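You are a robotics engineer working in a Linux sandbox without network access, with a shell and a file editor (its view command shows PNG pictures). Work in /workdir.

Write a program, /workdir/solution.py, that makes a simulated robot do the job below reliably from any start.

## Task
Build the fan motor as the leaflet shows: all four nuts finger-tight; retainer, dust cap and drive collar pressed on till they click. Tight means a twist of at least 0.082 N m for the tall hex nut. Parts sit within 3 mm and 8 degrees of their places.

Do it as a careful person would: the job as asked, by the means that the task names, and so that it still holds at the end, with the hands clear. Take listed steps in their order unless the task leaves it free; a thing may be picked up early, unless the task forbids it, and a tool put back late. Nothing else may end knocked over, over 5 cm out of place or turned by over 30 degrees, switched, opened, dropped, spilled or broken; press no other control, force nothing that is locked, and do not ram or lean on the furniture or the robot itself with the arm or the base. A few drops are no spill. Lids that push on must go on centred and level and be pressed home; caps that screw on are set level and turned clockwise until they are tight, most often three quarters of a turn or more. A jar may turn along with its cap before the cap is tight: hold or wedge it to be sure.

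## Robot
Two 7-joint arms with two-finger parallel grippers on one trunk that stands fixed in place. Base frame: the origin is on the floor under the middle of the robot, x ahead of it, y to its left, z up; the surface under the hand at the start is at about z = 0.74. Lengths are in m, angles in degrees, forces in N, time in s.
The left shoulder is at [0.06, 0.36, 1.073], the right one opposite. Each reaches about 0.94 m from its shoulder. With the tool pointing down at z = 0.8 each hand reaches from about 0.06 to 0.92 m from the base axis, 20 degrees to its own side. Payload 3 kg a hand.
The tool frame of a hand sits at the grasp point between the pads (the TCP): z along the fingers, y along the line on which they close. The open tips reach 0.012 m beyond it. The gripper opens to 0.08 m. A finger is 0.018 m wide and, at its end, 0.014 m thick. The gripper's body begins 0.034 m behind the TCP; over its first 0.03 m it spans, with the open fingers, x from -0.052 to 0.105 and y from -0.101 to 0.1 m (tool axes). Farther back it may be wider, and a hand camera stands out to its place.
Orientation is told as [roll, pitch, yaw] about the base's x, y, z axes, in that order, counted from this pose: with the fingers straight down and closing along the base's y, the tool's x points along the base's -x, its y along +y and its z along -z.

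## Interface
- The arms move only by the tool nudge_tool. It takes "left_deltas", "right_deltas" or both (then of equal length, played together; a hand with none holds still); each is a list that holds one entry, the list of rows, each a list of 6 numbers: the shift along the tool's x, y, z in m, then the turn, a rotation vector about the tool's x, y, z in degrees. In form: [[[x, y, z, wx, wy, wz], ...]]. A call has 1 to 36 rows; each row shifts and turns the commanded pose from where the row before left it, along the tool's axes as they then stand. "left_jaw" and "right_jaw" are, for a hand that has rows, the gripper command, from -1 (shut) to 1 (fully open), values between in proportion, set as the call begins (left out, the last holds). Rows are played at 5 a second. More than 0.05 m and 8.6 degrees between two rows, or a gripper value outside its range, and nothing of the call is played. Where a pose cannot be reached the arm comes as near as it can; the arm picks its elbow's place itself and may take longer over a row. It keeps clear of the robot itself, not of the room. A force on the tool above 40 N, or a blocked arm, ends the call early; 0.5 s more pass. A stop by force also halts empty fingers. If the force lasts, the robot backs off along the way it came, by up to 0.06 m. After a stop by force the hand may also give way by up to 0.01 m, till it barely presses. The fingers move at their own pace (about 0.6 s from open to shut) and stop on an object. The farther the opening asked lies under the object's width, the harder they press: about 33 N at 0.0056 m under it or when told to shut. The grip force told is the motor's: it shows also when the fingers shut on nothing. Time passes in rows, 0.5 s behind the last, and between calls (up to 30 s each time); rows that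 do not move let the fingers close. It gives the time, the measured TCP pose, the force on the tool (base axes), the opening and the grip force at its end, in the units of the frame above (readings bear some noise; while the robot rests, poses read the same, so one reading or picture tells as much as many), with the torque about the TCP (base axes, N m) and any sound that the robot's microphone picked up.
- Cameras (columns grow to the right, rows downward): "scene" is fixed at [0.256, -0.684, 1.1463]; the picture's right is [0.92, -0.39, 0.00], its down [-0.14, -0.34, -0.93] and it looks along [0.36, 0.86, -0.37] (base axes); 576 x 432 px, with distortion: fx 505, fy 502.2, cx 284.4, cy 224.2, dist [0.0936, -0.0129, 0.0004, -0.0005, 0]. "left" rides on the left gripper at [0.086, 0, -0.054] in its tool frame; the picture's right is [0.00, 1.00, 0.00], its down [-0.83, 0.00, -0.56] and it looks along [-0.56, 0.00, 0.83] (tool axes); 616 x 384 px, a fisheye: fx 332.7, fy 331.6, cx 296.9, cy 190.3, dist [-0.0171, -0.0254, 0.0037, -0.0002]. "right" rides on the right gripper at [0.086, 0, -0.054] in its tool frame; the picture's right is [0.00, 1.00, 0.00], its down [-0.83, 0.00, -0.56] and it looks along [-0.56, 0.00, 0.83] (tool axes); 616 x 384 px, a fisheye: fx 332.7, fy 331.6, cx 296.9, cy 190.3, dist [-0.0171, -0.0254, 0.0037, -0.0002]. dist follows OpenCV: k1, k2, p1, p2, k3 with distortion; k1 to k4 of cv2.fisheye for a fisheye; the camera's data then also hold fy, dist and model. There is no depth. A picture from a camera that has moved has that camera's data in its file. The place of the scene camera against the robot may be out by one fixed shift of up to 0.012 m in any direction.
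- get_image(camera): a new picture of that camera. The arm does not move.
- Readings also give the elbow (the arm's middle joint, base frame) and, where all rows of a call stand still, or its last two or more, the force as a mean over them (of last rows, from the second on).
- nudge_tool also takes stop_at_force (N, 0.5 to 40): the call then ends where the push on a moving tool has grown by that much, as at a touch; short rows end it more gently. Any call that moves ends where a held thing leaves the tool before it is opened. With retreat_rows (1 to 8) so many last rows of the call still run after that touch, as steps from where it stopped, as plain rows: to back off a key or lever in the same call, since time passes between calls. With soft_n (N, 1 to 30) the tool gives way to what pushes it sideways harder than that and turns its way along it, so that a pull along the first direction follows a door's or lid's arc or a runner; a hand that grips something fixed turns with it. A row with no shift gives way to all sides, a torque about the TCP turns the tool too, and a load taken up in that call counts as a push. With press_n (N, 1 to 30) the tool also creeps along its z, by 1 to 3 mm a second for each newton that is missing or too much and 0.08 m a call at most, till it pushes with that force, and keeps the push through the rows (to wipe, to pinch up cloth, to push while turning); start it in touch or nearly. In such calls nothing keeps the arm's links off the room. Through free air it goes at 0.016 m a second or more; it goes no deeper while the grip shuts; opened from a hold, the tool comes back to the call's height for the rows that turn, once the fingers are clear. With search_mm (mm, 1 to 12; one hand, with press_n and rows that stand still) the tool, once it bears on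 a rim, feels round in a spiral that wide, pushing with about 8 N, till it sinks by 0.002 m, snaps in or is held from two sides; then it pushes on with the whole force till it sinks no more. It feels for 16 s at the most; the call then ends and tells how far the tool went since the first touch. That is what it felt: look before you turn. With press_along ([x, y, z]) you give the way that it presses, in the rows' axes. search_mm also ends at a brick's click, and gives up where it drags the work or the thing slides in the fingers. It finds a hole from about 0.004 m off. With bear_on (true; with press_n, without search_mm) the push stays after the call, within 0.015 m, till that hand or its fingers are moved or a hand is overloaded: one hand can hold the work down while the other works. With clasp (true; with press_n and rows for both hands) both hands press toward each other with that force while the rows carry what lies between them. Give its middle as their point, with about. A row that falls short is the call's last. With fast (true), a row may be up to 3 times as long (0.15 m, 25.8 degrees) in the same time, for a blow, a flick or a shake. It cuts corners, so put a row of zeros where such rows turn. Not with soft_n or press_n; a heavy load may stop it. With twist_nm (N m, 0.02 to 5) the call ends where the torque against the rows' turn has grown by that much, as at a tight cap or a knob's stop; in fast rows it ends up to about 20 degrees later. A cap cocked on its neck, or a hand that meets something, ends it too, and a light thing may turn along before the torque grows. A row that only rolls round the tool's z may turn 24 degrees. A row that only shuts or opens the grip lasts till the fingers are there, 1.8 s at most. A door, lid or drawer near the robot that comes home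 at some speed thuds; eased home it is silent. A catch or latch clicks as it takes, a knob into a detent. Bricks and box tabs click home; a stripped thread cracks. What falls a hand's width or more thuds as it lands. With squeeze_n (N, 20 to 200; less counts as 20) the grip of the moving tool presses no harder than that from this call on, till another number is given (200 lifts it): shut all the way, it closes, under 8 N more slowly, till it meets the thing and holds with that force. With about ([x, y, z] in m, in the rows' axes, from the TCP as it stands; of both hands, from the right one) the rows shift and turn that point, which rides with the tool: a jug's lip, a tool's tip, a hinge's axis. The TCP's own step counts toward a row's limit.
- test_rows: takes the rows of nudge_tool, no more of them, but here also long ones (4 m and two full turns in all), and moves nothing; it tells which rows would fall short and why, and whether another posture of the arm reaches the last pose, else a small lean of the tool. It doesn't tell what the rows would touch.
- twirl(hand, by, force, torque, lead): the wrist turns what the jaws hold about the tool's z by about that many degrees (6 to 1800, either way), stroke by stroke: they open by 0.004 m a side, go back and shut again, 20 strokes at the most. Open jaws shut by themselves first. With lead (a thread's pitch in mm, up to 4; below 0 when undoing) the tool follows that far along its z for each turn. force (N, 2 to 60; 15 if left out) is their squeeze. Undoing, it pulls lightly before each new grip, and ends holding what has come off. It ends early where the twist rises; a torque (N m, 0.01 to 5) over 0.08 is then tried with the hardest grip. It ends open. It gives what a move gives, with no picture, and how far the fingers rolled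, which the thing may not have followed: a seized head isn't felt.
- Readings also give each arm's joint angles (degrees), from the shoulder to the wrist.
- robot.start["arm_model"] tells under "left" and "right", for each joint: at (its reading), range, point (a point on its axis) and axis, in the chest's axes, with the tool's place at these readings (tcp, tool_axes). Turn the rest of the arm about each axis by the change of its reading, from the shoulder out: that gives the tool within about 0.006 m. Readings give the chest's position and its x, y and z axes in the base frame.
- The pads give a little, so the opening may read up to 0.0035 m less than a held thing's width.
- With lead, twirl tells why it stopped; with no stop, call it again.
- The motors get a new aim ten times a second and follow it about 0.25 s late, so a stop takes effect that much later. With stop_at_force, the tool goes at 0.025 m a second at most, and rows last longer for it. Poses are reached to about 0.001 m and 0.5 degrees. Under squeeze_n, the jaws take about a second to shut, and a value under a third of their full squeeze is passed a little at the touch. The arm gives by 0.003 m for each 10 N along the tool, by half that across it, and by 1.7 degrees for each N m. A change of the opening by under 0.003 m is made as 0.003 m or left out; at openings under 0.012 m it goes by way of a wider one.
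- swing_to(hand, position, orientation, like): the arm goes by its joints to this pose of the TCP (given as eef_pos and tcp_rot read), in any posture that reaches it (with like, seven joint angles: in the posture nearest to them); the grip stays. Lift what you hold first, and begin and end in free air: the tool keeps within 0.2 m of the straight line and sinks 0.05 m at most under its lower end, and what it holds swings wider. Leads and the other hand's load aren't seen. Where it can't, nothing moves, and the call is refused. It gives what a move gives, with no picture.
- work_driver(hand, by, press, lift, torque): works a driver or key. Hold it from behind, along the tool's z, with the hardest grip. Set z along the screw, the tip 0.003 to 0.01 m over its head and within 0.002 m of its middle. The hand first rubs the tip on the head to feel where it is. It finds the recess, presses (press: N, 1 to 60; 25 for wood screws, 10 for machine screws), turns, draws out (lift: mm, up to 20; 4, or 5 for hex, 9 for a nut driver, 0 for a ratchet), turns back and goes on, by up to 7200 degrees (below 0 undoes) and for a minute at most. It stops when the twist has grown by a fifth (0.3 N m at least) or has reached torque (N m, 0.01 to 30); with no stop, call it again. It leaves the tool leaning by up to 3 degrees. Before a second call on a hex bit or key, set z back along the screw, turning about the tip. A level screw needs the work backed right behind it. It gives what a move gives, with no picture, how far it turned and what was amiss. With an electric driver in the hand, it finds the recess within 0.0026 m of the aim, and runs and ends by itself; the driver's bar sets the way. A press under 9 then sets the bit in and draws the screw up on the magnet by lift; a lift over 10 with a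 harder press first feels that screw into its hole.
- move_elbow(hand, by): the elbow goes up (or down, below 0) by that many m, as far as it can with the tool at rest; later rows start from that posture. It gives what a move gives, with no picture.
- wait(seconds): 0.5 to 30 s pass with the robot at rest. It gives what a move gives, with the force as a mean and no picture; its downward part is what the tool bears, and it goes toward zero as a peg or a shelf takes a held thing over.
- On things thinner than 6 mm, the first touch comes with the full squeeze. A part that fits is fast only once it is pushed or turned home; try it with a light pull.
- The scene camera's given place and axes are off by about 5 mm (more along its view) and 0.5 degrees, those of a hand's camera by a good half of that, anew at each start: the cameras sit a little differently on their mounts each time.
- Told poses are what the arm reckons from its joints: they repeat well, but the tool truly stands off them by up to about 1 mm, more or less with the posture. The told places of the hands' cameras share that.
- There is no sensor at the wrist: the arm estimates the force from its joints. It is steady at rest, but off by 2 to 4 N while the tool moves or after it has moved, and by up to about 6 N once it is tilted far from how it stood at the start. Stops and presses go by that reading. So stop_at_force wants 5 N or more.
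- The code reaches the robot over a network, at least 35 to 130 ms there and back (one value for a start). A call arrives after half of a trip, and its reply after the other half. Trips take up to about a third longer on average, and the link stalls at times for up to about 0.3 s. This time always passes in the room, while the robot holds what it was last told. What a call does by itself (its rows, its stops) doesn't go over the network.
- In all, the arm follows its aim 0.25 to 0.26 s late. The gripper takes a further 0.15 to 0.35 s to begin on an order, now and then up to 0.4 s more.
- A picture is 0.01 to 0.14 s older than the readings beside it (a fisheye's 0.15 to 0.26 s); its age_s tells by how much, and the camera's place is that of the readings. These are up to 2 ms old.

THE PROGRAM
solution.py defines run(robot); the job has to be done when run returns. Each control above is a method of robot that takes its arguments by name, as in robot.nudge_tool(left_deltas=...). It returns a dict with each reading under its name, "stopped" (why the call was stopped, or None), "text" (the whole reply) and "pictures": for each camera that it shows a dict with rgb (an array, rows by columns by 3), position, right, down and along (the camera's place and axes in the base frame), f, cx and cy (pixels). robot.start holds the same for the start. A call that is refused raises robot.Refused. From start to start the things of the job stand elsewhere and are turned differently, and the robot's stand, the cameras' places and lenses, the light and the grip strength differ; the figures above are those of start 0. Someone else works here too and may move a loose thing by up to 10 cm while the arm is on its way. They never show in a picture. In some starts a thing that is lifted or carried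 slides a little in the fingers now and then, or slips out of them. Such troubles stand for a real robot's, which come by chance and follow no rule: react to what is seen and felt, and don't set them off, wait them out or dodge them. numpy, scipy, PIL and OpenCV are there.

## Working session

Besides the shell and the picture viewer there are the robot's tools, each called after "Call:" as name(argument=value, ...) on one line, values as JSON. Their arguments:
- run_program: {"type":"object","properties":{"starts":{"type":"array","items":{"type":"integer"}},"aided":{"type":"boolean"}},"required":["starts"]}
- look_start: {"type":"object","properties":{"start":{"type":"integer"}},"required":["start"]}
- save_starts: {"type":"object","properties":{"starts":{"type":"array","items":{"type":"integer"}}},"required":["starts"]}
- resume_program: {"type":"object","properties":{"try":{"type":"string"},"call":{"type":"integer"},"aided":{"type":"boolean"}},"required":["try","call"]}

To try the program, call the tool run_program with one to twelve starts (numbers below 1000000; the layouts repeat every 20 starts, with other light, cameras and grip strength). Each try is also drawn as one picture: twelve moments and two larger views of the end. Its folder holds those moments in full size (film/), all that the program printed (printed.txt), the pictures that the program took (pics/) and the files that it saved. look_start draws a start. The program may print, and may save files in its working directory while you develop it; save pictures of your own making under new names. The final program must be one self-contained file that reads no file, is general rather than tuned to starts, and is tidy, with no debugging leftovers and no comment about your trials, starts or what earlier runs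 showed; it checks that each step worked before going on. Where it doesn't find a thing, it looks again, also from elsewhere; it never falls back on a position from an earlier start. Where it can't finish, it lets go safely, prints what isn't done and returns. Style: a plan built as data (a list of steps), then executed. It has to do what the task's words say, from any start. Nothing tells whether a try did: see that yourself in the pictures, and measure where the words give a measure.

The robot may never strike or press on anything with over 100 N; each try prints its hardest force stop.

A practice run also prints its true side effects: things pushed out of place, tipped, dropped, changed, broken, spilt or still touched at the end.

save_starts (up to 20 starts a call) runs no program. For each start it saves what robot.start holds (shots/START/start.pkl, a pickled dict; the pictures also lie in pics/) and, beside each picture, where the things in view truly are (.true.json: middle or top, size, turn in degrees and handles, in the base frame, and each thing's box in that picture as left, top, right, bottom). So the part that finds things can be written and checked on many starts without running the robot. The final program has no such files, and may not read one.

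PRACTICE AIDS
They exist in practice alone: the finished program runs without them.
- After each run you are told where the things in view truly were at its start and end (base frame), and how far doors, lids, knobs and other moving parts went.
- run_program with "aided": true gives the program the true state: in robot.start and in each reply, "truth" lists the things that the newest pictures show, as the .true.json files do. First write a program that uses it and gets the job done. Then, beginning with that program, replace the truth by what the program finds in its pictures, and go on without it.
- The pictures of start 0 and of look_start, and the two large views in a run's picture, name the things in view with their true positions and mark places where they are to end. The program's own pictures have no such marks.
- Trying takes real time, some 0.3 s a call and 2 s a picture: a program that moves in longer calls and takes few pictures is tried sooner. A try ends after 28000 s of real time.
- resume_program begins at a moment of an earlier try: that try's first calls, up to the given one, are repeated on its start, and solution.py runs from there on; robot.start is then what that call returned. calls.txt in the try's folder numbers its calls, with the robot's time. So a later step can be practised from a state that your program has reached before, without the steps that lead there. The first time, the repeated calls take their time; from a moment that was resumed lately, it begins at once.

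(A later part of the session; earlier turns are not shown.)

Call:
run_program(starts=[130,131,132,133,134,135,136,137,138,139,140,142])

```text
start 130: the program ran to its end; ended at 2071 s after 1269 calls; force stops 0; side effects: none; picture: runs/043_start130/film.png
truly, at the start (base frame, m): bronze bush middle [0.741, 0.07, 0.755], turned 72.0 degrees; felt ring middle [0.759, 0.197, 0.752], turned 92.0 degrees; bronze bush middle [0.698, 0.16, 0.755], turned 121.0 degrees; felt ring middle [0.466, 0.109, 0.752], turned 27.0 degrees; wound stator middle [0.741, 0.257, 0.765], turned -103.0 degrees; motor rotor middle [0.508, 0.516, 0.801], turned -120.0 degrees; thrust washer middle [0.497, 0.45, 0.757], turned -90.0 degrees; shaft spacer middle [0.542, 0.229, 0.755], turned 112.0 degrees; front end bell middle [0.627, 0.0, 0.762], turned -90.0 degrees; stud sleeve middle [0.784, 0.158, 0.749], turned -131.0 degrees; stud sleeve middle [0.772, -0.184, 0.757], turned 73.0 degrees; stud sleeve middle [0.584, -0.216, 0.757], turned 45.0 degrees; stud sleeve middle [0.679, -0.106, 0.757], turned -117.0 degrees; bush retainer middle [0.694, 0.349, 0.753], turned 40.0 degrees; tall hex nut middle [0.481, 0.17, 0.754], turned 160.0 degrees; tall hex nut middle [0.644, -0.054, 0.754], turned 51.0 degrees
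truly, at the end (base frame, m): bronze bush middle [0.634, 0.15, 0.821], turned 113.0 degrees; felt ring middle [0.634, 0.15, 0.822], turned 26.0 degrees; wound stator middle [0.634, 0.15, 0.781], turned -90.0 degrees; motor rotor middle [0.634, 0.15, 0.806], turned -121.0 degrees; shaft spacer middle [0.634, 0.15, 0.801], turned 111.0 degrees; front end bell middle [0.633, 0.15, 0.815], turned 180.0 degrees; stud sleeve middle [0.656, 0.127, 0.799], turned 75.0 degrees; stud sleeve middle [0.611, 0.173, 0.799], turned 44.0 degrees; stud sleeve middle [0.611, 0.127, 0.799], turned -115.0 degrees; tall hex nut middle [0.657, 0.173, 0.82], turned -158.0 degrees; tall hex nut middle [0.611, 0.127, 0.82], turned -157.0 degrees; tall hex nut middle [0.657, 0.127, 0.82], turned 47.0 degrees; tall hex nut middle [0.611, 0.173, 0.82], turned -10.0 degrees; dust cap middle [0.633, 0.15, 0.825], turned 37.0 degrees; drive collar middle [0.634, 0.15, 0.836], turned 41.0 degrees; purple plug middle [0.693, 0.641, 0.746], turned 90.0 degrees
The motor is built.

start 131: the program ran to its end; ended at 2628 s after 1602 calls; force stops 0; side effects: none; picture: runs/043_start131/film.png
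truly, at the start (base frame, m): bronze bush middle [0.75, 0.044, 0.755], turned -38.0 degrees; felt ring middle [0.438, 0.16, 0.752], turned 46.0 degrees; bronze bush middle [0.545, 0.009, 0.755], turned 132.0 degrees; felt ring middle [0.444, 0.224, 0.752], turned -80.0 degrees; wound stator middle [0.554, 0.293, 0.765], turned -134.0 degrees; motor rotor middle [0.622, 0.552, 0.793], turned 52.0 degrees; thrust washer middle [0.497, 0.45, 0.757], turned -90.0 degrees; shaft spacer middle [0.529, 0.224, 0.755], turned 133.0 degrees; front end bell middle [0.627, 0.0, 0.762], turned -90.0 degrees; stud sleeve middle [0.748, 0.14, 0.757], turned -23.0 degrees; stud sleeve middle [0.509, -0.016, 0.757], turned 99.0 degrees; stud sleeve middle [0.71, 0.092, 0.757], turned 66.0 degrees; stud sleeve middle [0.537, 0.104, 0.757], turned -10.0 degrees; bush retainer middle [0.603, 0.468, 0.753], turned -88.0 degrees; tall hex nut middle [0.416, -0.204, 0.746], turned 92.0 degrees; tall hex nut middle [0.612, -0.187, 0.754], turned -4.0 degrees
truly, at the end (base frame, m): bronze bush middle [0.63, 0.155, 0.821], turned 127.0 degrees; felt ring middle [0.63, 0.156, 0.822], turned -72.0 degrees; wound stator middle [0.631, 0.155, 0.781], turned -93.0 degrees; motor rotor middle [0.631, 0.155, 0.806], turned 47.0 degrees; thrust washer middle [0.631, 0.155, 0.792], turned -91.0 degrees; shaft spacer middle [0.631, 0.155, 0.801], turned 132.0 degrees; front end bell middle [0.63, 0.155, 0.815], turned -93.0 degrees; stud sleeve middle [0.652, 0.131, 0.799], turned -104.0 degrees; stud sleeve middle [0.609, 0.179, 0.799], turned 96.0 degrees; stud sleeve middle [0.654, 0.177, 0.799], turned 63.0 degrees; stud sleeve middle [0.607, 0.133, 0.799], turned -14.0 degrees; tall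 hex nut middle [0.609, 0.179, 0.82], turned 114.0 degrees; tall hex nut middle [0.607, 0.133, 0.82], turned 27.0 degrees; tall hex nut middle [0.653, 0.131, 0.82], turned 49.0 degrees; tall hex nut middle [0.655, 0.177, 0.82], turned 83.0 degrees; dust cap middle [0.63, 0.155, 0.825], turned 156.0 degrees
The motor is built.

start 132: the program ran to its end; ended at 2144 s after 1328 calls; force stops 0; side effects: none; picture: runs/043_start132/film.png
truly, at the start (base frame, m): bronze bush middle [0.44, 0.219, 0.755], turned -179.0 degrees; felt ring middle [0.461, 0.128, 0.752], turned 6.0 degrees; bronze bush middle [0.608, 0.029, 0.755], turned -106.0 degrees; felt ring middle [0.323, -0.157, 0.75], turned 66.0 degrees; wound stator middle [0.602, 0.269, 0.765], turned -112.0 degrees; motor rotor middle [0.496, 0.304, 0.801], turned 150.0 degrees; thrust washer middle [0.397, 0.3, 0.757], turned -90.0 degrees; shaft spacer middle [0.375, 0.261, 0.755], turned 57.0 degrees; front end bell middle [0.527, -0.15, 0.762], turned -90.0 degrees; stud sleeve middle [0.425, -0.024, 0.757], turned -156.0 degrees; stud sleeve middle [0.458, -0.087, 0.757], turned -38.0 degrees; stud sleeve middle [0.65, -0.048, 0.757], turned -165.0 degrees; stud sleeve middle [0.454, -0.202, 0.757], turned 8.0 degrees; bush retainer middle [0.631, 0.077, 0.753], turned 70.0 degrees; tall hex nut middle [0.457, 0.077, 0.754], turned -47.0 degrees; tall hex nut middle [0.529, -0.384, 0.754], turned 65.0 degrees
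truly, at the end (base frame, m): bronze bush middle [0.538, -0.003, 0.821], turned 176.0 degrees; felt ring middle [0.538, -0.003, 0.822], turned 55.0 degrees; wound stator middle [0.538, -0.003, 0.781], turned 86.0 degrees; motor rotor middle [0.538, -0.003, 0.806], turned 145.0 degrees; thrust washer middle [0.538, -0.003, 0.792], turned -96.0 degrees; shaft spacer middle [0.538, -0.004, 0.801], turned 52.0 degrees; front end bell middle [0.538, -0.003, 0.815], turned -95.0 degrees; stud sleeve middle [0.563, 0.018, 0.799], turned -161.0 degrees; stud sleeve middle [0.514, -0.025, 0.799], turned -42.0 degrees; stud sleeve middle [0.559, -0.028, 0.799], turned -178.0 degrees; stud sleeve middle [0.517, 0.021, 0.799], turned 4.0 degrees; tall hex nut middle [0.563, 0.018, 0.82], turned -161.0 degrees; tall hex nut middle [0.56, -0.028, 0.82], turned -135.0 degrees; tall hex nut middle [0.514, -0.025, 0.82], turned 22.0 degrees; tall hex nut middle [0.517, 0.021, 0.82], turned -71.0 degrees; dust cap middle [0.538, -0.003, 0.825], turned -30.0 degrees
The motor is built.

start 133: the program ran to its end; ended at 2198 s after 1290 calls; force stops 0; side effects: none; picture: runs/043_start133/film.png
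truly, at the start (base frame, m): bronze bush middle [0.526, 0.178, 0.755], turned 158.0 degrees; felt ring middle [0.416, -0.093, 0.752], turned 135.0 degrees; bronze bush middle [0.4, 0.102, 0.755], turned -6.0 degrees; felt ring middle [0.405, 0.064, 0.752], turned 156.0 degrees; wound stator middle [0.621, 0.097, 0.765], turned -111.0 degrees; motor rotor middle [0.494, -0.109, 0.801], turned -128.0 degrees; thrust washer middle [0.447, 0.25, 0.757], turned -90.0 degrees; shaft spacer middle [0.404, 0.01, 0.755], turned 61.0 degrees; front end bell middle [0.577, -0.2, 0.762], turned -90.0 degrees; stud sleeve middle [0.511, 0.073, 0.757], turned 146.0 degrees; stud sleeve middle [0.422, -0.326, 0.757], turned 70.0 degrees; stud sleeve middle [0.603, -0.422, 0.757], turned -162.0 degrees; stud sleeve middle [0.705, -0.109, 0.757], turned -24.0 degrees; bush retainer middle [0.503, 0.036, 0.753], turned 5.0 degrees; tall hex nut middle [0.461, -0.039, 0.754], turned -162.0 degrees; tall hex nut middle [0.508, -0.182, 0.754], turned 13.0 degrees
truly, at the end (base frame, m): bronze bush middle [0.579, -0.051, 0.821], turned 14.0 degrees; felt ring middle [0.579, -0.051, 0.822], turned 150.0 degrees; wound stator middle [0.578, -0.051, 0.781], turned -96.0 degrees; motor rotor middle [0.578, -0.051, 0.806], turned -136.0 degrees; thrust washer middle [0.579, -0.051, 0.792], turned -94.0 degrees; shaft spacer middle [0.578, -0.051, 0.801], turned 56.0 degrees; front end bell middle [0.579, -0.051, 0.815], turned -96.0 degrees; stud sleeve middle [0.554, -0.071, 0.799], turned 140.0 degrees; stud sleeve middle [0.599, -0.076, 0.799], turned 64.0 degrees; stud sleeve middle [0.559, -0.026, 0.799], turned -165.0 degrees; stud sleeve middle [0.604, -0.03, 0.799], turned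 -29.0 degrees; tall hex nut middle [0.604, -0.03, 0.82], turned -101.0 degrees; tall hex nut middle [0.553, -0.071, 0.82], turned 80.0 degrees; tall hex nut middle [0.599, -0.076, 0.82], turned -135.0 degrees; tall hex nut middle [0.558, -0.025, 0.82], turned -128.0 degrees; dust cap middle [0.579, -0.051, 0.825], turned 157.0 degrees
The motor is built.

start 134: the program ran to its end; ended at 2241 s after 1398 calls; force stops 0; side effects: none; picture: runs/043_start134/film.png
truly, at the start (base frame, m): bronze bush middle [0.733, 0.295, 0.755], turned -11.0 degrees; felt ring middle [0.513, 0.434, 0.752], turned 104.0 degrees; bronze bush middle [0.793, -0.248, 0.746], turned -84.0 degrees; felt ring middle [0.506, 0.059, 0.752], turned 61.0 degrees; wound stator middle [0.662, 0.195, 0.765], turned -105.0 degrees; motor rotor middle [0.69, 0.365, 0.801], turned -112.0 degrees; thrust washer middle [0.497, 0.35, 0.757], turned -90.0 degrees; shaft spacer middle [0.437, 0.119, 0.755], turned 102.0 degrees; front end bell middle [0.627, -0.1, 0.762], turned -90.0 degrees; stud sleeve middle [0.534, -0.096, 0.757], turned -30.0 degrees; stud sleeve middle [0.438, -0.134, 0.757], turned -87.0 degrees; stud sleeve middle [0.454, -0.321, 0.757], turned 148.0 degrees; stud sleeve middle [0.691, -0.008, 0.757], turned -40.0 degrees; bush retainer middle [0.743, 0.059, 0.753], turned -107.0 degrees; tall hex nut middle [0.695, -0.063, 0.754], turned 36.0 degrees; tall hex nut middle [0.742, -0.305, 0.754], turned -70.0 degrees
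truly, at the end (base frame, m): wound stator middle [0.634, 0.049, 0.781], turned -92.0 degrees; motor rotor middle [0.634, 0.049, 0.806], turned -112.0 degrees; shaft spacer middle [0.634, 0.049, 0.801], turned 101.0 degrees; front end bell middle [0.634, 0.048, 0.815], turned -92.0 degrees; stud sleeve middle [0.61, 0.026, 0.799], turned -29.0 degrees; stud sleeve middle [0.656, 0.025, 0.799], turned -88.0 degrees; stud sleeve middle [0.612, 0.072, 0.799], turned 148.0 degrees; tall hex nut middle [0.658, 0.071, 0.82], turned -34.0 degrees; tall hex nut middle [0.612, 0.072, 0.82], turned 52.0 degrees; tall hex nut middle [0.657, 0.025, 0.82], turned 113.0 degrees; tall hex nut middle [0.611, 0.026, 0.82], turned -151.0 degrees; dust cap middle [0.634, 0.048, 0.825], turned 57.0 degrees; drive collar middle [0.634, 0.049, 0.836], turned 15.0 degrees; purple plug middle [0.693, 0.541, 0.746], turned 90.0 degrees; purple lead middle [0.812, 0.54, 0.743]; red lead middle [0.812, 0.583, 0.743]
The motor is built.

start 135: the program ran to its end; ended at 2339 s after 1413 calls; force stops 0; side effects: none; picture: runs/043_start135/film.png
truly, at the start (base frame, m): bronze bush middle [0.474, 0.206, 0.755], turned -85.0 degrees; felt ring middle [0.504, 0.164, 0.752], turned -153.0 degrees; bronze bush middle [0.437, 0.066, 0.755], turned 57.0 degrees; felt ring middle [0.462, -0.004, 0.752], turned 129.0 degrees; wound stator middle [0.586, 0.141, 0.765], turned 65.0 degrees; motor rotor middle [0.405, 0.353, 0.793], turned 129.0 degrees; thrust washer middle [0.397, 0.25, 0.757], turned -90.0 degrees; shaft spacer middle [0.366, 0.067, 0.755], turned 160.0 degrees; front end bell middle [0.527, -0.2, 0.762], turned -90.0 degrees; stud sleeve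 middle [0.62, 0.072, 0.757], turned 118.0 degrees; stud sleeve middle [0.69, -0.353, 0.749], turned -158.0 degrees; stud sleeve middle [0.614, -0.052, 0.757], turned 75.0 degrees; stud sleeve middle [0.481, -0.369, 0.757], turned -99.0 degrees; bush retainer middle [0.572, 0.231, 0.753], turned 117.0 degrees; tall hex nut middle [0.533, -0.434, 0.754], turned 158.0 degrees; tall hex nut middle [0.318, -0.156, 0.746], turned 59.0 degrees
truly, at the end (base frame, m): bronze bush middle [0.534, -0.056, 0.821], turned -96.0 degrees; felt ring middle [0.534, -0.056, 0.822], turned 156.0 degrees; wound stator middle [0.533, -0.057, 0.781], turned 79.0 degrees; motor rotor middle [0.534, -0.057, 0.806], turned 121.0 degrees; thrust washer middle [0.534, -0.057, 0.792], turned -94.0 degrees; front end bell middle [0.534, -0.056, 0.815], turned -101.0 degrees; stud sleeve middle [0.507, -0.075, 0.799], turned 110.0 degrees; stud sleeve middle [0.516, -0.03, 0.799], turned -168.0 degrees; stud sleeve middle [0.56, -0.038, 0.799], turned 40.0 degrees; stud sleeve middle [0.552, -0.083, 0.799], turned -110.0 degrees; tall hex nut middle [0.516, -0.03, 0.82], turned -76.0 degrees; tall hex nut middle [0.561, -0.038, 0.82], turned -104.0 degrees; tall hex nut middle [0.552, -0.083, 0.82], turned 43.0 degrees; tall hex nut middle [0.507, -0.075, 0.82], turned -59.0 degrees; dust cap middle [0.534, -0.056, 0.825], turned -137.0 degrees; drive collar middle [0.534, -0.057, 0.836], turned 139.0 degrees
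The motor is built.

start 136: the program ran to its end; ended at 2199 s after 1376 calls; force stops 0; side effects: none; picture: runs/043_start136/film.png
truly, at the start (base frame, m): bronze bush middle [0.552, 0.237, 0.755], turned -37.0 degrees; felt ring middle [0.504, 0.427, 0.752], turned -106.0 degrees; bronze bush middle [0.441, 0.22, 0.755], turned -143.0 degrees; felt ring middle [0.729, -0.04, 0.752], turned 90.0 degrees; wound stator middle [0.732, 0.121, 0.765], turned -76.0 degrees; motor rotor middle [0.621, 0.344, 0.801], turned -170.0 degrees; thrust washer middle [0.497, 0.35, 0.757], turned -90.0 degrees; shaft spacer middle [0.512, 0.285, 0.755], turned -16.0 degrees; front end bell middle [0.627, -0.1, 0.762], turned -90.0 degrees; stud sleeve middle [0.543, 0.071, 0.757], turned -83.0 degrees; stud sleeve middle [0.746, -0.076, 0.757], turned 143.0 degrees; stud sleeve middle [0.42, -0.271, 0.749], turned -78.0 degrees; stud sleeve middle [0.74, 0.019, 0.757], turned 130.0 degrees; bush retainer middle [0.716, 0.334, 0.753], turned 43.0 degrees; tall hex nut middle [0.555, -0.009, 0.754], turned -156.0 degrees; tall hex nut middle [0.439, -0.176, 0.754], turned -71.0 degrees
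truly, at the end (base frame, m): felt ring middle [0.633, 0.05, 0.822], turned -106.0 degrees; bronze bush middle [0.634, 0.05, 0.821], turned -131.0 degrees; wound stator middle [0.634, 0.05, 0.781], turned -91.0 degrees; motor rotor middle [0.634, 0.05, 0.806], turned -167.0 degrees; front end bell middle [0.633, 0.05, 0.815], turned -91.0 degrees; stud sleeve middle [0.657, 0.073, 0.799], turned -83.0 degrees; stud sleeve middle [0.656, 0.027, 0.799], turned 143.0 degrees; stud sleeve middle [0.611, 0.073, 0.799], turned -77.0 degrees; stud sleeve middle [0.611, 0.027, 0.799], turned 110.0 degrees; tall hex nut middle [0.657, 0.073, 0.82], turned -92.0 degrees; tall hex nut middle [0.611, 0.028, 0.82], turned -31.0 degrees; tall hex nut middle [0.657, 0.027, 0.82], turned -126.0 degrees; tall hex nut middle [0.611, 0.074, 0.82], turned 177.0 degrees; dust cap middle [0.633, 0.05, 0.825], turned -47.0 degrees; drive collar middle [0.634, 0.05, 0.836], turned -25.0 degrees; purple plug middle [0.693, 0.541, 0.746], turned 90.0 degrees
The motor is built.

start 137: the program ran to its end; ended at 2114 s after 1287 calls; force stops 0; side effects: none; picture: runs/043_start137/film.png
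truly, at the start (base frame, m): bronze bush middle [0.641, 0.34, 0.755], turned -16.0 degrees; felt ring middle [0.432, 0.429, 0.752], turned -143.0 degrees; bronze bush middle [0.507, -0.093, 0.755], turned 131.0 degrees; felt ring middle [0.701, -0.275, 0.752], turned 154.0 degrees; wound stator middle [0.534, 0.182, 0.765], turned 178.0 degrees; motor rotor middle [0.657, 0.154, 0.801], turned 34.0 degrees; thrust washer middle [0.447, 0.35, 0.757], turned -90.0 degrees; shaft spacer middle [0.445, 0.211, 0.755], turned -116.0 degrees; front end bell middle [0.577, -0.1, 0.762], turned -90.0 degrees; stud sleeve middle [0.449, -0.045, 0.757], turned -179.0 degrees; stud sleeve middle [0.501, 0.113, 0.757], turned -154.0 degrees; stud sleeve middle [0.5, -0.266, 0.757], turned 66.0 degrees; stud sleeve middle [0.498, -0.173, 0.757], turned -160.0 degrees; bush retainer middle [0.402, 0.126, 0.753], turned 149.0 degrees; tall hex nut middle [0.445, -0.163, 0.754], turned 6.0 degrees; tall hex nut middle [0.682, -0.051, 0.754], turned -166.0 degrees
truly, at the end (base frame, m): wound stator middle [0.585, 0.05, 0.781], turned 175.0 degrees; motor rotor middle [0.584, 0.05, 0.806], turned 30.0 degrees; thrust washer middle [0.584, 0.05, 0.792], turned -95.0 degrees; shaft spacer middle [0.585, 0.05, 0.801], turned -119.0 degrees; front end bell middle [0.584, 0.051, 0.815], turned -95.0 degrees; stud sleeve middle [0.56, 0.029, 0.799], turned 177.0 degrees; stud sleeve middle [0.564, 0.075, 0.799], turned 62.0 degrees; stud sleeve middle [0.605, 0.026, 0.799], turned -162.0 degrees; tall hex nut middle [0.605, 0.026, 0.82], turned 163.0 degrees; tall hex nut middle [0.609, 0.072, 0.82], turned -40.0 degrees; tall hex nut middle [0.559, 0.03, 0.82], turned 19.0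 degrees; tall hex nut middle [0.563, 0.075, 0.82], turned -70.0 degrees; dust cap middle [0.584, 0.051, 0.825], turned 103.0 degrees; drive collar middle [0.584, 0.05, 0.836], turned -53.0 degrees; purple plug middle [0.643, 0.541, 0.746], turned 90.0 degrees; red plug middle [0.643, 0.583, 0.746], turned 90.0 degrees
The motor is built.

start 138: the program ran to its end; ended at 3066 s after 1878 calls; force stops 0; side effects: none; picture: runs/043_start138/film.png
truly, at the start (base frame, m): bronze bush middle [0.632, 0.073, 0.755], turned -100.0 degrees; felt ring middle [0.563, 0.472, 0.752], turned -40.0 degrees; bronze bush middle [0.346, 0.3, 0.755], turned -73.0 degrees; felt ring middle [0.572, -0.08, 0.752], turned 28.0 degrees; wound stator middle [0.56, 0.264, 0.765], turned 77.0 degrees; motor rotor middle [0.434, 0.093, 0.801], turned -9.0 degrees; thrust washer middle [0.397, 0.45, 0.757], turned -90.0 degrees; shaft spacer middle [0.487, 0.55, 0.747], turned -138.0 degrees; front end bell middle [0.527, 0.0, 0.762], turned -90.0 degrees; stud sleeve middle [0.315, -0.136, 0.746], turned -90.0 degrees; stud sleeve middle [0.63, -0.186, 0.757], turned 165.0 degrees; stud sleeve middle [0.586, 0.119, 0.757], turned -29.0 degrees; stud sleeve middle [0.417, -0.108, 0.757], turned -142.0 degrees; bush retainer middle [0.449, 0.366, 0.753], turned -12.0 degrees; tall hex nut middle [0.486, -0.254, 0.746], turned -5.0 degrees; tall hex nut middle [0.4, -0.06, 0.754], turned 105.0 degrees
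truly, at the end (base frame, m): wound stator middle [0.537, 0.15, 0.781], turned 177.0 degrees; motor rotor middle [0.536, 0.15, 0.806], turned -21.0 degrees; thrust washer middle [0.536, 0.15, 0.792], turned -100.0 degrees; shaft spacer middle [0.536, 0.15, 0.801], turned -150.0 degrees; front end bell middle [0.536, 0.15, 0.815], turned -3.0 degrees; stud sleeve middle [0.516, 0.174, 0.799], turned -116.0 degrees; stud sleeve middle [0.558, 0.125, 0.799], turned 161.0 degrees; stud sleeve middle [0.513, 0.128, 0.799], turned -146.0 degrees; tall hex nut middle [0.515, 0.174, 0.82], turned 168.0 degrees; tall hex nut middle [0.513, 0.128, 0.82], turned 143.0 degrees; tall hex nut middle [0.561, 0.171, 0.82], turned 20.0 degrees; tall hex nut middle [0.559, 0.125, 0.82], turned 166.0 degrees; dust cap middle [0.536, 0.15, 0.825], turned 159.0 degrees; drive collar middle [0.536, 0.15, 0.836], turned 162.0 degrees; purple plug middle [0.593, 0.641, 0.746], turned 90.0 degrees; red plug middle [0.593, 0.683, 0.746], turned 90.0 degrees
The motor is built.

start 139: the program ran to its end; ended at 2336 s after 1481 calls; force stops 0; side effects: none; picture: runs/043_start139/film.png
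truly, at the start (base frame, m): bronze bush middle [0.571, 0.089, 0.755], turned -145.0 degrees; felt ring middle [0.711, 0.35, 0.752], turned 82.0 degrees; bronze bush middle [0.535, 0.249, 0.755], turned -95.0 degrees; felt ring middle [0.423, 0.208, 0.751], turned -119.0 degrees; wound stator middle [0.441, 0.131, 0.765], turned -21.0 degrees; motor rotor middle [0.463, 0.515, 0.801], turned -43.0 degrees; thrust washer middle [0.497, 0.45, 0.757], turned -90.0 degrees; shaft spacer middle [0.657, 0.391, 0.755], turned 18.0 degrees; front end bell middle [0.627, 0.0, 0.762], turned -90.0 degrees; stud sleeve middle [0.465, 0.023, 0.757], turned -113.0 degrees; stud sleeve middle [0.663, -0.188, 0.757], turned 129.0 degrees; stud sleeve middle [0.767, 0.089, 0.757], turned -54.0 degrees; stud sleeve middle [0.56, -0.143, 0.757], turned 135.0 degrees; bush retainer middle [0.455, 0.342, 0.753], turned -51.0 degrees; tall hex nut middle [0.791, -0.033, 0.746], turned -62.0 degrees; tall hex nut middle [0.714, 0.169, 0.754], turned 155.0 degrees
truly, at the end (base frame, m): bronze bush middle [0.634, 0.151, 0.821], turned -102.0 degrees; felt ring middle [0.634, 0.151, 0.822], turned -134.0 degrees; wound stator middle [0.634, 0.151, 0.781], turned -1.0 degrees; motor rotor middle [0.634, 0.151, 0.806], turned -46.0 degrees; shaft spacer middle [0.634, 0.151, 0.801], turned 16.0 degrees; front end bell middle [0.634, 0.151, 0.815], turned -91.0 degrees; stud sleeve middle [0.611, 0.129, 0.799], turned -114.0 degrees; stud sleeve middle [0.612, 0.174, 0.799], turned 73.0 degrees; stud sleeve middle [0.657, 0.128, 0.799], turned 133.0 degrees; tall hex nut middle [0.657, 0.128, 0.82], turned -126.0 degrees; tall hex nut middle [0.658, 0.174, 0.82], turned -93.0 degrees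; tall hex nut middle [0.612, 0.174, 0.82], turned 176.0 degrees; tall hex nut middle [0.611, 0.128, 0.82], turned 149.0 degrees; dust cap middle [0.634, 0.151, 0.825], turned 42.0 degrees; drive collar middle [0.634, 0.151, 0.836], turned 60.0 degrees; purple plug middle [0.693, 0.641, 0.746], turned 90.0 degrees
The motor is built.

start 140: the program ran to its end; ended at 2108 s after 1323 calls; force stops 0; side effects: none; picture: runs/043_start140/film.png
truly, at the start (base frame, m): bronze bush middle [0.531, 0.106, 0.755], turned -109.0 degrees; felt ring middle [0.57, 0.469, 0.752], turned 71.0 degrees; bronze bush middle [0.652, -0.132, 0.755], turned -32.0 degrees; felt ring middle [0.536, 0.0, 0.752], turned -35.0 degrees; wound stator middle [0.479, 0.18, 0.765], turned 153.0 degrees; motor rotor middle [0.742, 0.182, 0.801], turned 45.0 degrees; thrust washer middle [0.497, 0.4, 0.757], turned -90.0 degrees; shaft spacer middle [0.642, 0.199, 0.755], turned -176.0 degrees; front end bell middle [0.627, -0.05, 0.762], turned -90.0 degrees; stud sleeve middle [0.673, 0.007, 0.757], turned -103.0 degrees; stud sleeve middle [0.428, 0.006, 0.757], turned -77.0 degrees; stud sleeve middle [0.567, -0.216, 0.757], turned 98.0 degrees; stud sleeve middle [0.702, 0.105, 0.757], turned -39.0 degrees; bush retainer middle [0.585, 0.312, 0.753], turned 135.0 degrees; tall hex nut middle [0.599, -0.249, 0.754], turned -146.0 degrees; tall hex nut middle [0.533, -0.19, 0.754], turned 160.0 degrees
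truly, at the end (base frame, m): wound stator middle [0.633, 0.098, 0.781], turned 179.0 degrees; motor rotor middle [0.633, 0.098, 0.806], turned 43.0 degrees; shaft spacer middle [0.633, 0.098, 0.801], turned -127.0 degrees; front end bell middle [0.633, 0.098, 0.815], turned -91.0 degrees; stud sleeve middle [0.656, 0.075, 0.799], turned -75.0 degrees; stud sleeve middle [0.611, 0.122, 0.799], turned 97.0 degrees; stud sleeve middle [0.61, 0.076, 0.799], turned -40.0 degrees; tall hex nut middle [0.611, 0.121, 0.82], turned -5.0 degrees; tall hex nut middle [0.61, 0.076, 0.82], turned -154.0 degrees; tall hex nut middle [0.656, 0.074, 0.82], turned 51.0 degrees; tall hex nut middle [0.657, 0.12, 0.82], turned 25.0 degrees; dust cap middle [0.633, 0.098, 0.825], turned -108.0 degrees; drive collar middle [0.633, 0.098, 0.836], turned 150.0 degrees; purple plug middle [0.693, 0.591, 0.746], turned 90.0 degrees; red plug middle [0.693, 0.633, 0.746], turned 90.0 degrees; white plug middle [0.693, 0.675, 0.746], turned 90.0 degrees
The motor is built.

start 142: the program ran to its end; ended at 2263 s after 1409 calls; force stops 0; side effects: none; picture: runs/043_start142/film.png
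truly, at the start (base frame, m): bronze bush middle [0.789, -0.034, 0.755], turned -96.0 degrees; felt ring middle [0.514, 0.035, 0.752], turned -98.0 degrees; bronze bush middle [0.597, -0.133, 0.755], turned 33.0 degrees; felt ring middle [0.568, -0.447, 0.749], turned -73.0 degrees; wound stator middle [0.8, -0.211, 0.765], turned 140.0 degrees; motor rotor middle [0.889, 0.072, 0.753], turned 85.0 degrees; thrust washer middle [0.547, 0.25, 0.757], turned -90.0 degrees; shaft spacer middle [0.693, 0.335, 0.755], turned -144.0 degrees; front end bell middle [0.677, -0.2, 0.762], turned -90.0 degrees; stud sleeve middle [0.795, -0.089, 0.757], turned -52.0 degrees; stud sleeve middle [0.805, -0.281, 0.757], turned -158.0 degrees; stud sleeve middle [0.729, -0.247, 0.757], turned 16.0 degrees; stud sleeve middle [0.763, -0.409, 0.757], turned 12.0 degrees; bush retainer middle [0.756, 0.013, 0.753], turned -131.0 degrees; tall hex nut middle [0.657, -0.427, 0.754], turned -109.0 degrees; tall hex nut middle [0.57, -0.345, 0.754], turned 31.0 degrees
truly, at the end (base frame, m): bronze bush middle [0.687, -0.053, 0.821], turned -80.0 degrees; wound stator middle [0.687, -0.053, 0.781], turned 179.0 degrees; motor rotor middle [0.687, -0.052, 0.806], turned 134.0 degrees; thrust washer middle [0.687, -0.052, 0.792], turned -99.0 degrees; shaft spacer middle [0.688, -0.052, 0.801], turned -146.0 degrees; front end bell middle [0.687, -0.053, 0.815], turned -91.0 degrees; stud sleeve middle [0.71, -0.03, 0.799], turned -72.0 degrees; stud sleeve middle [0.709, -0.076, 0.799], turned -159.0 degrees; stud sleeve middle [0.664, -0.076, 0.799], turned 17.0 degrees; stud sleeve middle [0.665, -0.03, 0.799], turned 12.0 degrees; tall hex nut middle [0.664, -0.03, 0.82],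 turned -130.0 degrees; tall hex nut middle [0.71, -0.076, 0.82], turned -18.0 degrees; tall hex nut middle [0.664, -0.076, 0.82], turned -160.0 degrees; tall hex nut middle [0.71, -0.03, 0.82], turned 23.0 degrees; dust cap middle [0.687, -0.053, 0.825], turned 45.0 degrees; drive collar middle [0.687, -0.052, 0.836], turned 74.0 degrees
The motor is built.
```

```bash
cd /workdir; cmp solution.py v/sol043.py && cmp solution.py runs/043_start130/solution.py && echo same; for d in runs/043_*; do echo $d $(cat $d/printed.txt) $(ls $d/pics 2>/dev/null | wc -l); done; ls runs/043_start130 runs/043_start130/film; ls runs/043_start130/pics | tail -4; cat t39.py; cat t36.py; cat t37.py
```

```text
same
runs/043_start130 The motor is built. 366
runs/043_start131 The motor is built. 490
runs/043_start132 The motor is built. 390
runs/043_start133 The motor is built. 394
runs/043_start134 The motor is built. 410
runs/043_start135 The motor is built. 424
runs/043_start136 The motor is built. 418
runs/043_start137 The motor is built. 374
runs/043_start138 The motor is built. 592
runs/043_start139 The motor is built. 412
runs/043_start140 The motor is built. 372
runs/043_start142 The motor is built. 400
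runs/043_start130:
calls.txt
film
film.png
pics
printed.txt
solution.py

runs/043_start130/film:
00_0s.png
01_47s.png
02_101s.png
03_200s.png
04_347s.png
05_531s.png
06_729s.png
07_999s.png
08_1230s.png
09_1513s.png
10_1767s.png
11_2071s.png
968_left.json
968_left.png
991_left.json
991_left.png
import sys,glob,json,numpy as np,pickle
import solution as S
class FR: start=pickle.load(open('shots/0/start.pkl','rb'))
H={n:S.Hand(FR,n) for n in('left','right')}
for d in sorted(glob.glob('runs/03[789]_start*')):
    if not glob.glob(d+'/calls.txt'): continue
    run=0; out=[]; last=None
    for f in sorted(glob.glob(d+'/pics/*.json'),key=lambda f:int(f.split('/')[-1].split('_')[0])):
        n,name=f.split('/')[-1][:-5].split('_'); n=int(n)
        if name not in H or n<125: continue
        j=json.load(open(f)); p=S.Pose(1000*np.array(j['position']),S.Rotation.from_matrix(np.c_[j['right'],j['down'],j['along']]).as_matrix())*H[name].told_mount.inverse()
        run=run+1 if abs(p.p[2]-900)<4 else 0
        if run==8: out.append(n)
    print(d[5:],out,end='; ')
"""timeline of a tidy run: where each picture was taken"""
import sys,glob,json,numpy as np
sys.path.insert(0,'/workdir'); import solution as S,pickle
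class FR: start=pickle.load(open('shots/0/start.pkl','rb'))
H={n:S.Hand(FR,n) for n in('left','right')}
d,a,b=sys.argv[1],int(sys.argv[2]),int(sys.argv[3]); out=[]
for f in sorted(glob.glob(f'runs/{d}/pics/*.json'),key=lambda f:int(f.split('/')[-1].split('_')[0])):
    n,name=f.split('/')[-1][:-5].split('_'); n=int(n)
    if not a<=n<=b or name not in H: continue
    j=json.load(open(f)); p=S.Pose(1000*np.array(j['position']),S.Rotation.from_matrix(np.c_[j['right'],j['down'],j['along']]).as_matrix())*H[name].told_mount.inverse()
    y,l=H[name].angles(p)
    if abs(p.p[2]-900)<2.5 and round(l) in(0,10,20):
        if out and out[-1].endswith('~'): continue
        out.append(f'{n}~'); continue
    out.append(f'{n}{name[0]}({p.p[0]:.0f},{p.p[1]:.0f},{p.p[2]:.0f}|{y:.0f},{l:.0f})')
print(' '.join(out))
import sys,glob,cv2,numpy as np
d=sys.argv[1]; ims=[]
for n in sys.argv[2:]:
    f=glob.glob(f'runs/{d}/pics/{int(n):03d}_*.png')[0]; im=cv2.imread(f); cv2.putText(im,n,(8,24),0,.8,(0,255,255),2); ims.append(im)
while len(ims)%3: ims.append(0*ims[0])
cv2.imwrite('x.png',np.vstack([np.hstack(ims[k:k+3]) for k in range(0,len(ims),3)]))
```

```bash
cd /workdir && sed 's/03\[789\]/043/' t39.py > t50.py && python t50.py; echo; cat > t51.py <<'E'
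import glob,cv2,numpy as np
ims=[]
for d in sorted(glob.glob('runs/043_start*')):
    f=sorted(glob.glob(d+'/pics/*.png'),key=lambda f:int(f.split('/')[-1].split('_')[0]))[-1]
    im=cv2.imread(f)[20:300,157:437][::-1,::-1]
    im=cv2.resize((255*(im/255.)**.75).astype(np.uint8),(450,450),interpolation=cv2.INTER_CUBIC)
    cv2.putText(im,d[-3:],(8,26),0,.8,(0,255,255),2); ims.append(im)
cv2.imwrite('y.png',np.vstack([np.hstack(ims[k:k+4]) for k in range(0,12,4)]))
E
python t51.py
```

```text
043_start130 []; 043_start131 [580]; 043_start132 []; 043_start133 [203]; 043_start134 []; 043_start135 [561]; 043_start136 [1226]; 043_start137 []; 043_start138 [241, 358, 693]; 043_start139 []; 043_start140 []; 043_start142 []; 
```

View /workdir/y.png

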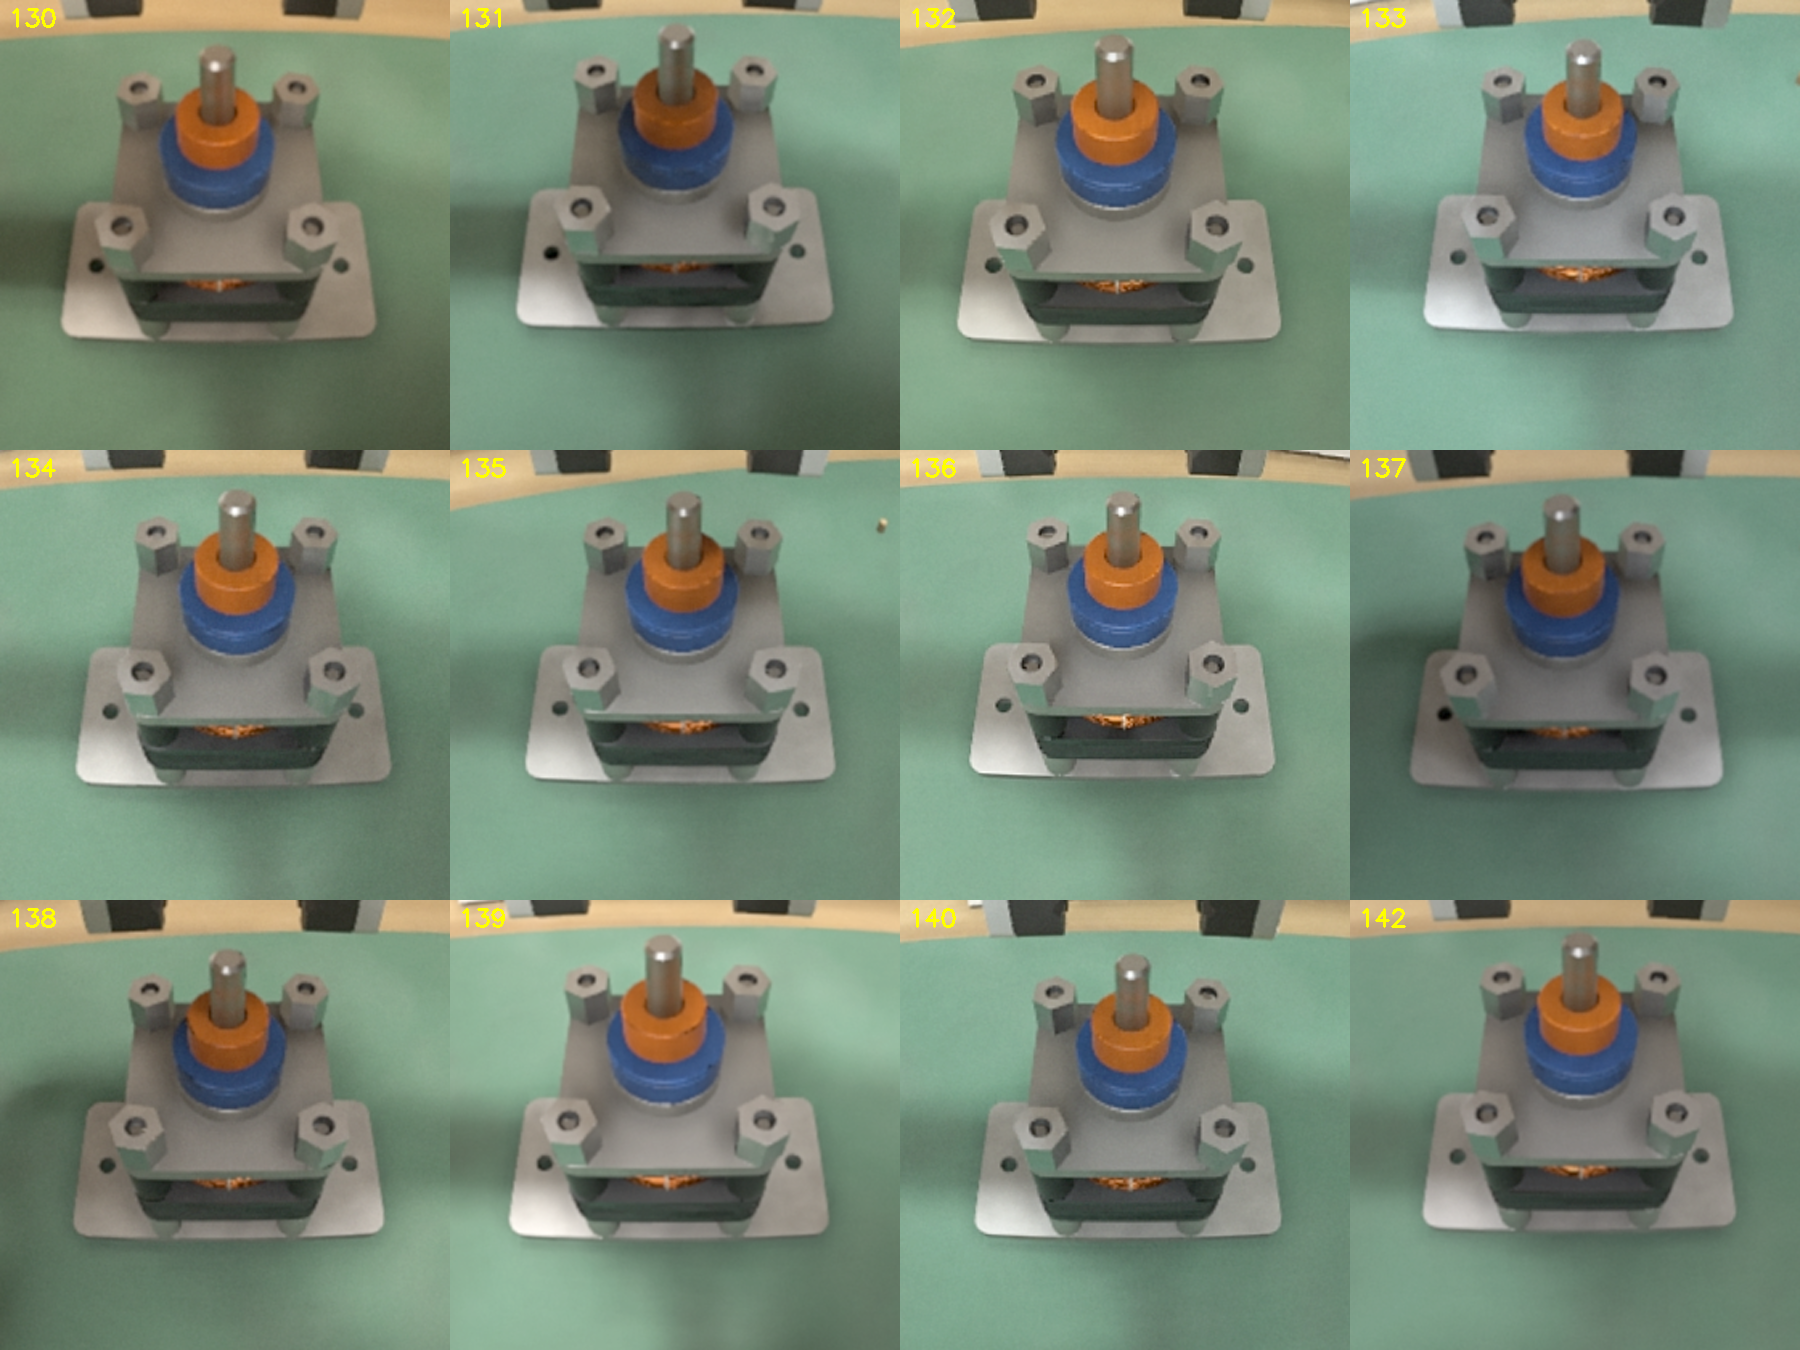

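View /workdir/runs/043_start138/film.png

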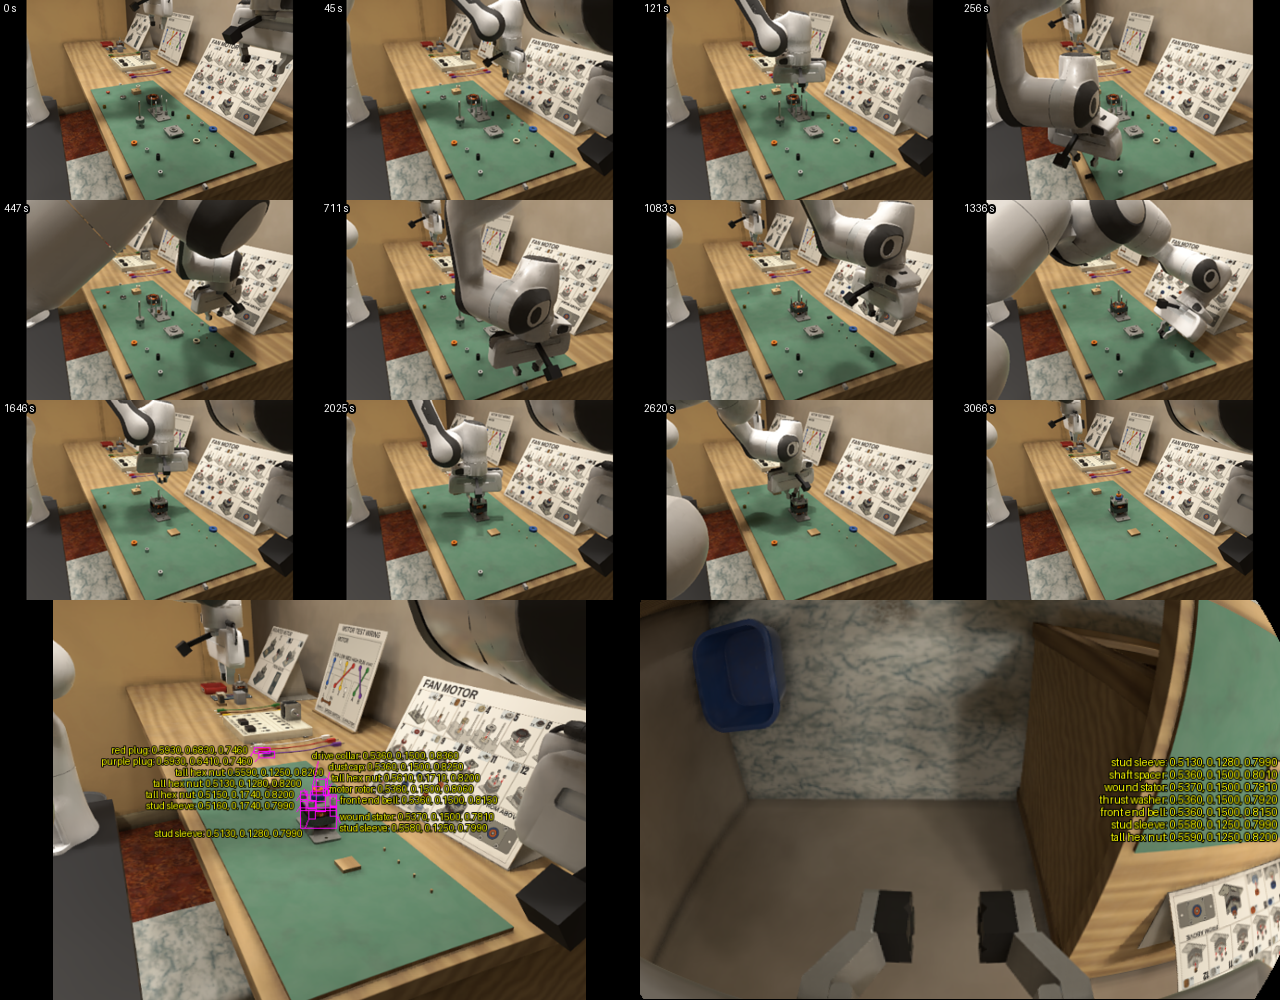

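```bash
cd /workdir && for a in "131 500 680" "133 130 280" "135 480 660" "136 1150 1320" "138 150 470" "138 610 790"; do set -- $a; echo "== $1"; python t36.py 043_start$1 $2 $3; done
```

```text
== 131
508l(661,175,884|-0,-0) 514l(537,106,824|-0,-0) 519l(536,105,769|-0,-0) 524l(537,104,808|-0,-0) 528l(616,128,892|0,-0) 531l(616,128,849|0,-0) 540l(616,128,885|-0,-0) 545l(749,141,824|30,-0) 549l(748,141,769|30,-0) 553l(747,141,808|30,-0) 559~ 589r(518,-20,900|-0,21) 593~ 616l(628,1,819|-102,-0) 621l(628,1,818|-32,-0) 626l(628,1,818|38,0) 636r(416,-205,806|-46,-0) 641r(417,-205,806|23,-0) 650r(417,-203,807|93,-0) 655r(611,-188,814|-53,0) 660r(612,-188,814|17,-0) 665r(613,-186,814|87,-0) 671r(523,-72,813|-38,0) 676r(524,-71,813|32,0)
== 133
131r(726,-293,814|76,0) 139l(527,179,823|0,-0) 145l(526,178,768|0,-0) 149l(526,177,807|-0,-0) 153l(588,-49,855|-0,-0) 158l(588,-50,780|-0,-0) 168l(588,-50,885|-0,-0) 172l(416,-93,817|-0,-0) 177~ 233r(725,-295,845|-64,-0) 240r(726,-294,814|6,0) 246r(726,-292,815|76,-0) 253r(448,-173,819|-0,-0) 258r(448,-173,763|-0,0) 261r(447,-173,803|-0,-0) 266r(587,-51,851|-0,-0) 270r(588,-50,786|0,-0) 278r(587,-51,885|0,-0)
== 135
483l(515,-73,891|0,-0) 487l(515,-72,848|-0,-0) 498l(515,-74,885|-0,-0) 506r(480,-369,824|-0,-0) 510r(481,-369,769|-0,-0) 513r(481,-369,809|-0,-0) 517r(561,-79,892|-4,-0) 521r(560,-79,849|-4,-0) 530r(559,-78,885|-4,-0) 535r(305,-464,815|0,20) 538~ 595r(531,-434,815|-79,0) 600r(533,-434,814|-9,-0) 608r(535,-433,814|61,0) 615r(617,-373,815|-71,0) 620r(617,-373,814|-2,-0) 625r(619,-372,815|69,0) 630r(690,-352,816|-0,0) 635r(689,-353,761|-0,0) 640r(690,-353,802|-0,0) 644r(517,-30,892|-3,0) 648r(518,-29,849|-4,0) 658r(517,-29,885|-4,-0)
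== 136
1150r(612,74,833|163,0) 1171r(610,74,833|163,-0) 1186r(610,73,885|140,0) 1191r(441,218,824|0,0) 1196r(441,218,768|0,0) 1201~ 1259r(660,-334,813|-67,-0) 1264r(661,-334,813|3,-0) 1269r(661,-333,813|73,0) 1276l(505,427,812|-61,0) 1281l(505,428,812|9,0) 1287l(505,428,812|79,0) 1294r(727,-304,813|-65,0) 1299r(729,-304,813|5,0) 1304r(729,-303,813|75,0) 1311l(508,153,823|0,0) 1316l(507,152,768|0,0) 1319l(507,152,808|0,0)
== 138
156r(309,-135,806|-28,0) 162r(311,-134,806|42,-0) 167r(310,-133,807|112,-0) 174r(633,73,823|0,-0) 178r(634,73,768|0,-0) 182r(634,73,808|0,-0) 186r(539,150,856|0,-0) 189r(540,149,781|0,-0) 199r(538,150,884|0,-0) 203r(572,-80,817|0,-0) 207r(573,-80,763|0,-0) 212r(573,-80,803|0,-0) 217~ 273r(668,-41,813|-42,0) 278r(670,-40,814|28,0) 284r(669,-39,814|98,-0) 289r(316,-136,806|-29,0) 294r(317,-135,806|41,0) 303r(317,-134,806|111,-0) 308r(487,-254,805|-56,0) 313r(488,-253,805|14,0) 319r(488,-252,805|84,0) 324r(572,-80,817|0,0) 329r(573,-79,763|0,0) 334~ 388r(668,-40,813|-42,0) 393r(669,-40,813|28,0) 398r(670,-39,814|98,0) 403r(316,-135,805|-29,-0) 409r(317,-134,805|41,0) 415r(317,-135,806|111,0) 421r(487,-254,806|-56,0) 426r(488,-253,807|14,0) 431r(488,-252,807|84,0) 436r(547,-139,818|0,0) 441r(546,-140,763|0,0) 444r(546,-140,803|0,0) 448r(539,151,851|0,0) 452r(538,150,786|0,0) 460r(539,150,885|0,0) 467l(448,367,818|-0,0)
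== 138
610l(486,553,796|90,20) 624l(481,491,820|0,0) 629l(481,490,765|0,0) 633l(481,491,804|0,0) 637l(536,151,889|-0,0) 648l(537,152,883|-0,0) 653l(590,121,821|-0,30) 659l(590,120,767|0,30) 662l(589,120,807|0,30) 672~ 722r(668,-41,813|-42,0) 727r(669,-40,813|28,-0) 732r(669,-39,813|98,-0) 738r(487,-254,806|-56,0) 744r(488,-253,806|14,-0) 749r(488,-253,806|84,0) 756l(636,70,814|-96,-0) 762l(637,71,813|-27,0) 768l(637,71,814|43,0) 776r(316,-136,806|-29,0) 781r(317,-135,806|41,0) 787r(317,-134,807|111,-0)
```

```bash
cd /workdir && cat > t52.py <<'E'
import glob,cv2,numpy as np
rows=[('131',[549,553]),('133',[172]),('135',[530,535]),('136',[1191,1196]),('138',[207,212,324,329,637,648,659,662])]
ims=[]
for s,ns in rows:
    for n in ns:
        im=cv2.imread(glob.glob(f'runs/043_start{s}/pics/{n:03d}_*.png')[0])[40:340,147:447]
        im=cv2.resize((255*(im/255.)**.75).astype(np.uint8),(360,360)); cv2.putText(im,f'{s} #{n}',(8,24),0,.7,(0,255,255),2); ims.append(im)
cv2.imwrite('x.png',np.vstack([np.hstack(ims[k:k+5]) for k in range(0,15,5)]))
E
python t52.py; sed -n 1194,1202p runs/043_start136/calls.txt; sed -n 328,335p runs/043_start138/calls.txt
```

```text
1194 1928.1 s nudge_tool
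1195 1929.2 s nudge_tool
1196 1931.8 s nudge_tool
1197 1931.9 s get_image
1198 1932.0 s test_rows
1199 1934.5 s nudge_tool
1200 1935.7 s nudge_tool
1201 1938.3 s nudge_tool
1202 1938.3 s get_image
328 576.0 s nudge_tool
329 576.1 s get_image
330 577.5 s nudge_tool
331 578.6 s nudge_tool
332 578.7 s get_image
333 580.5 s nudge_tool
334 581.7 s nudge_tool
335 581.7 s get_image
```

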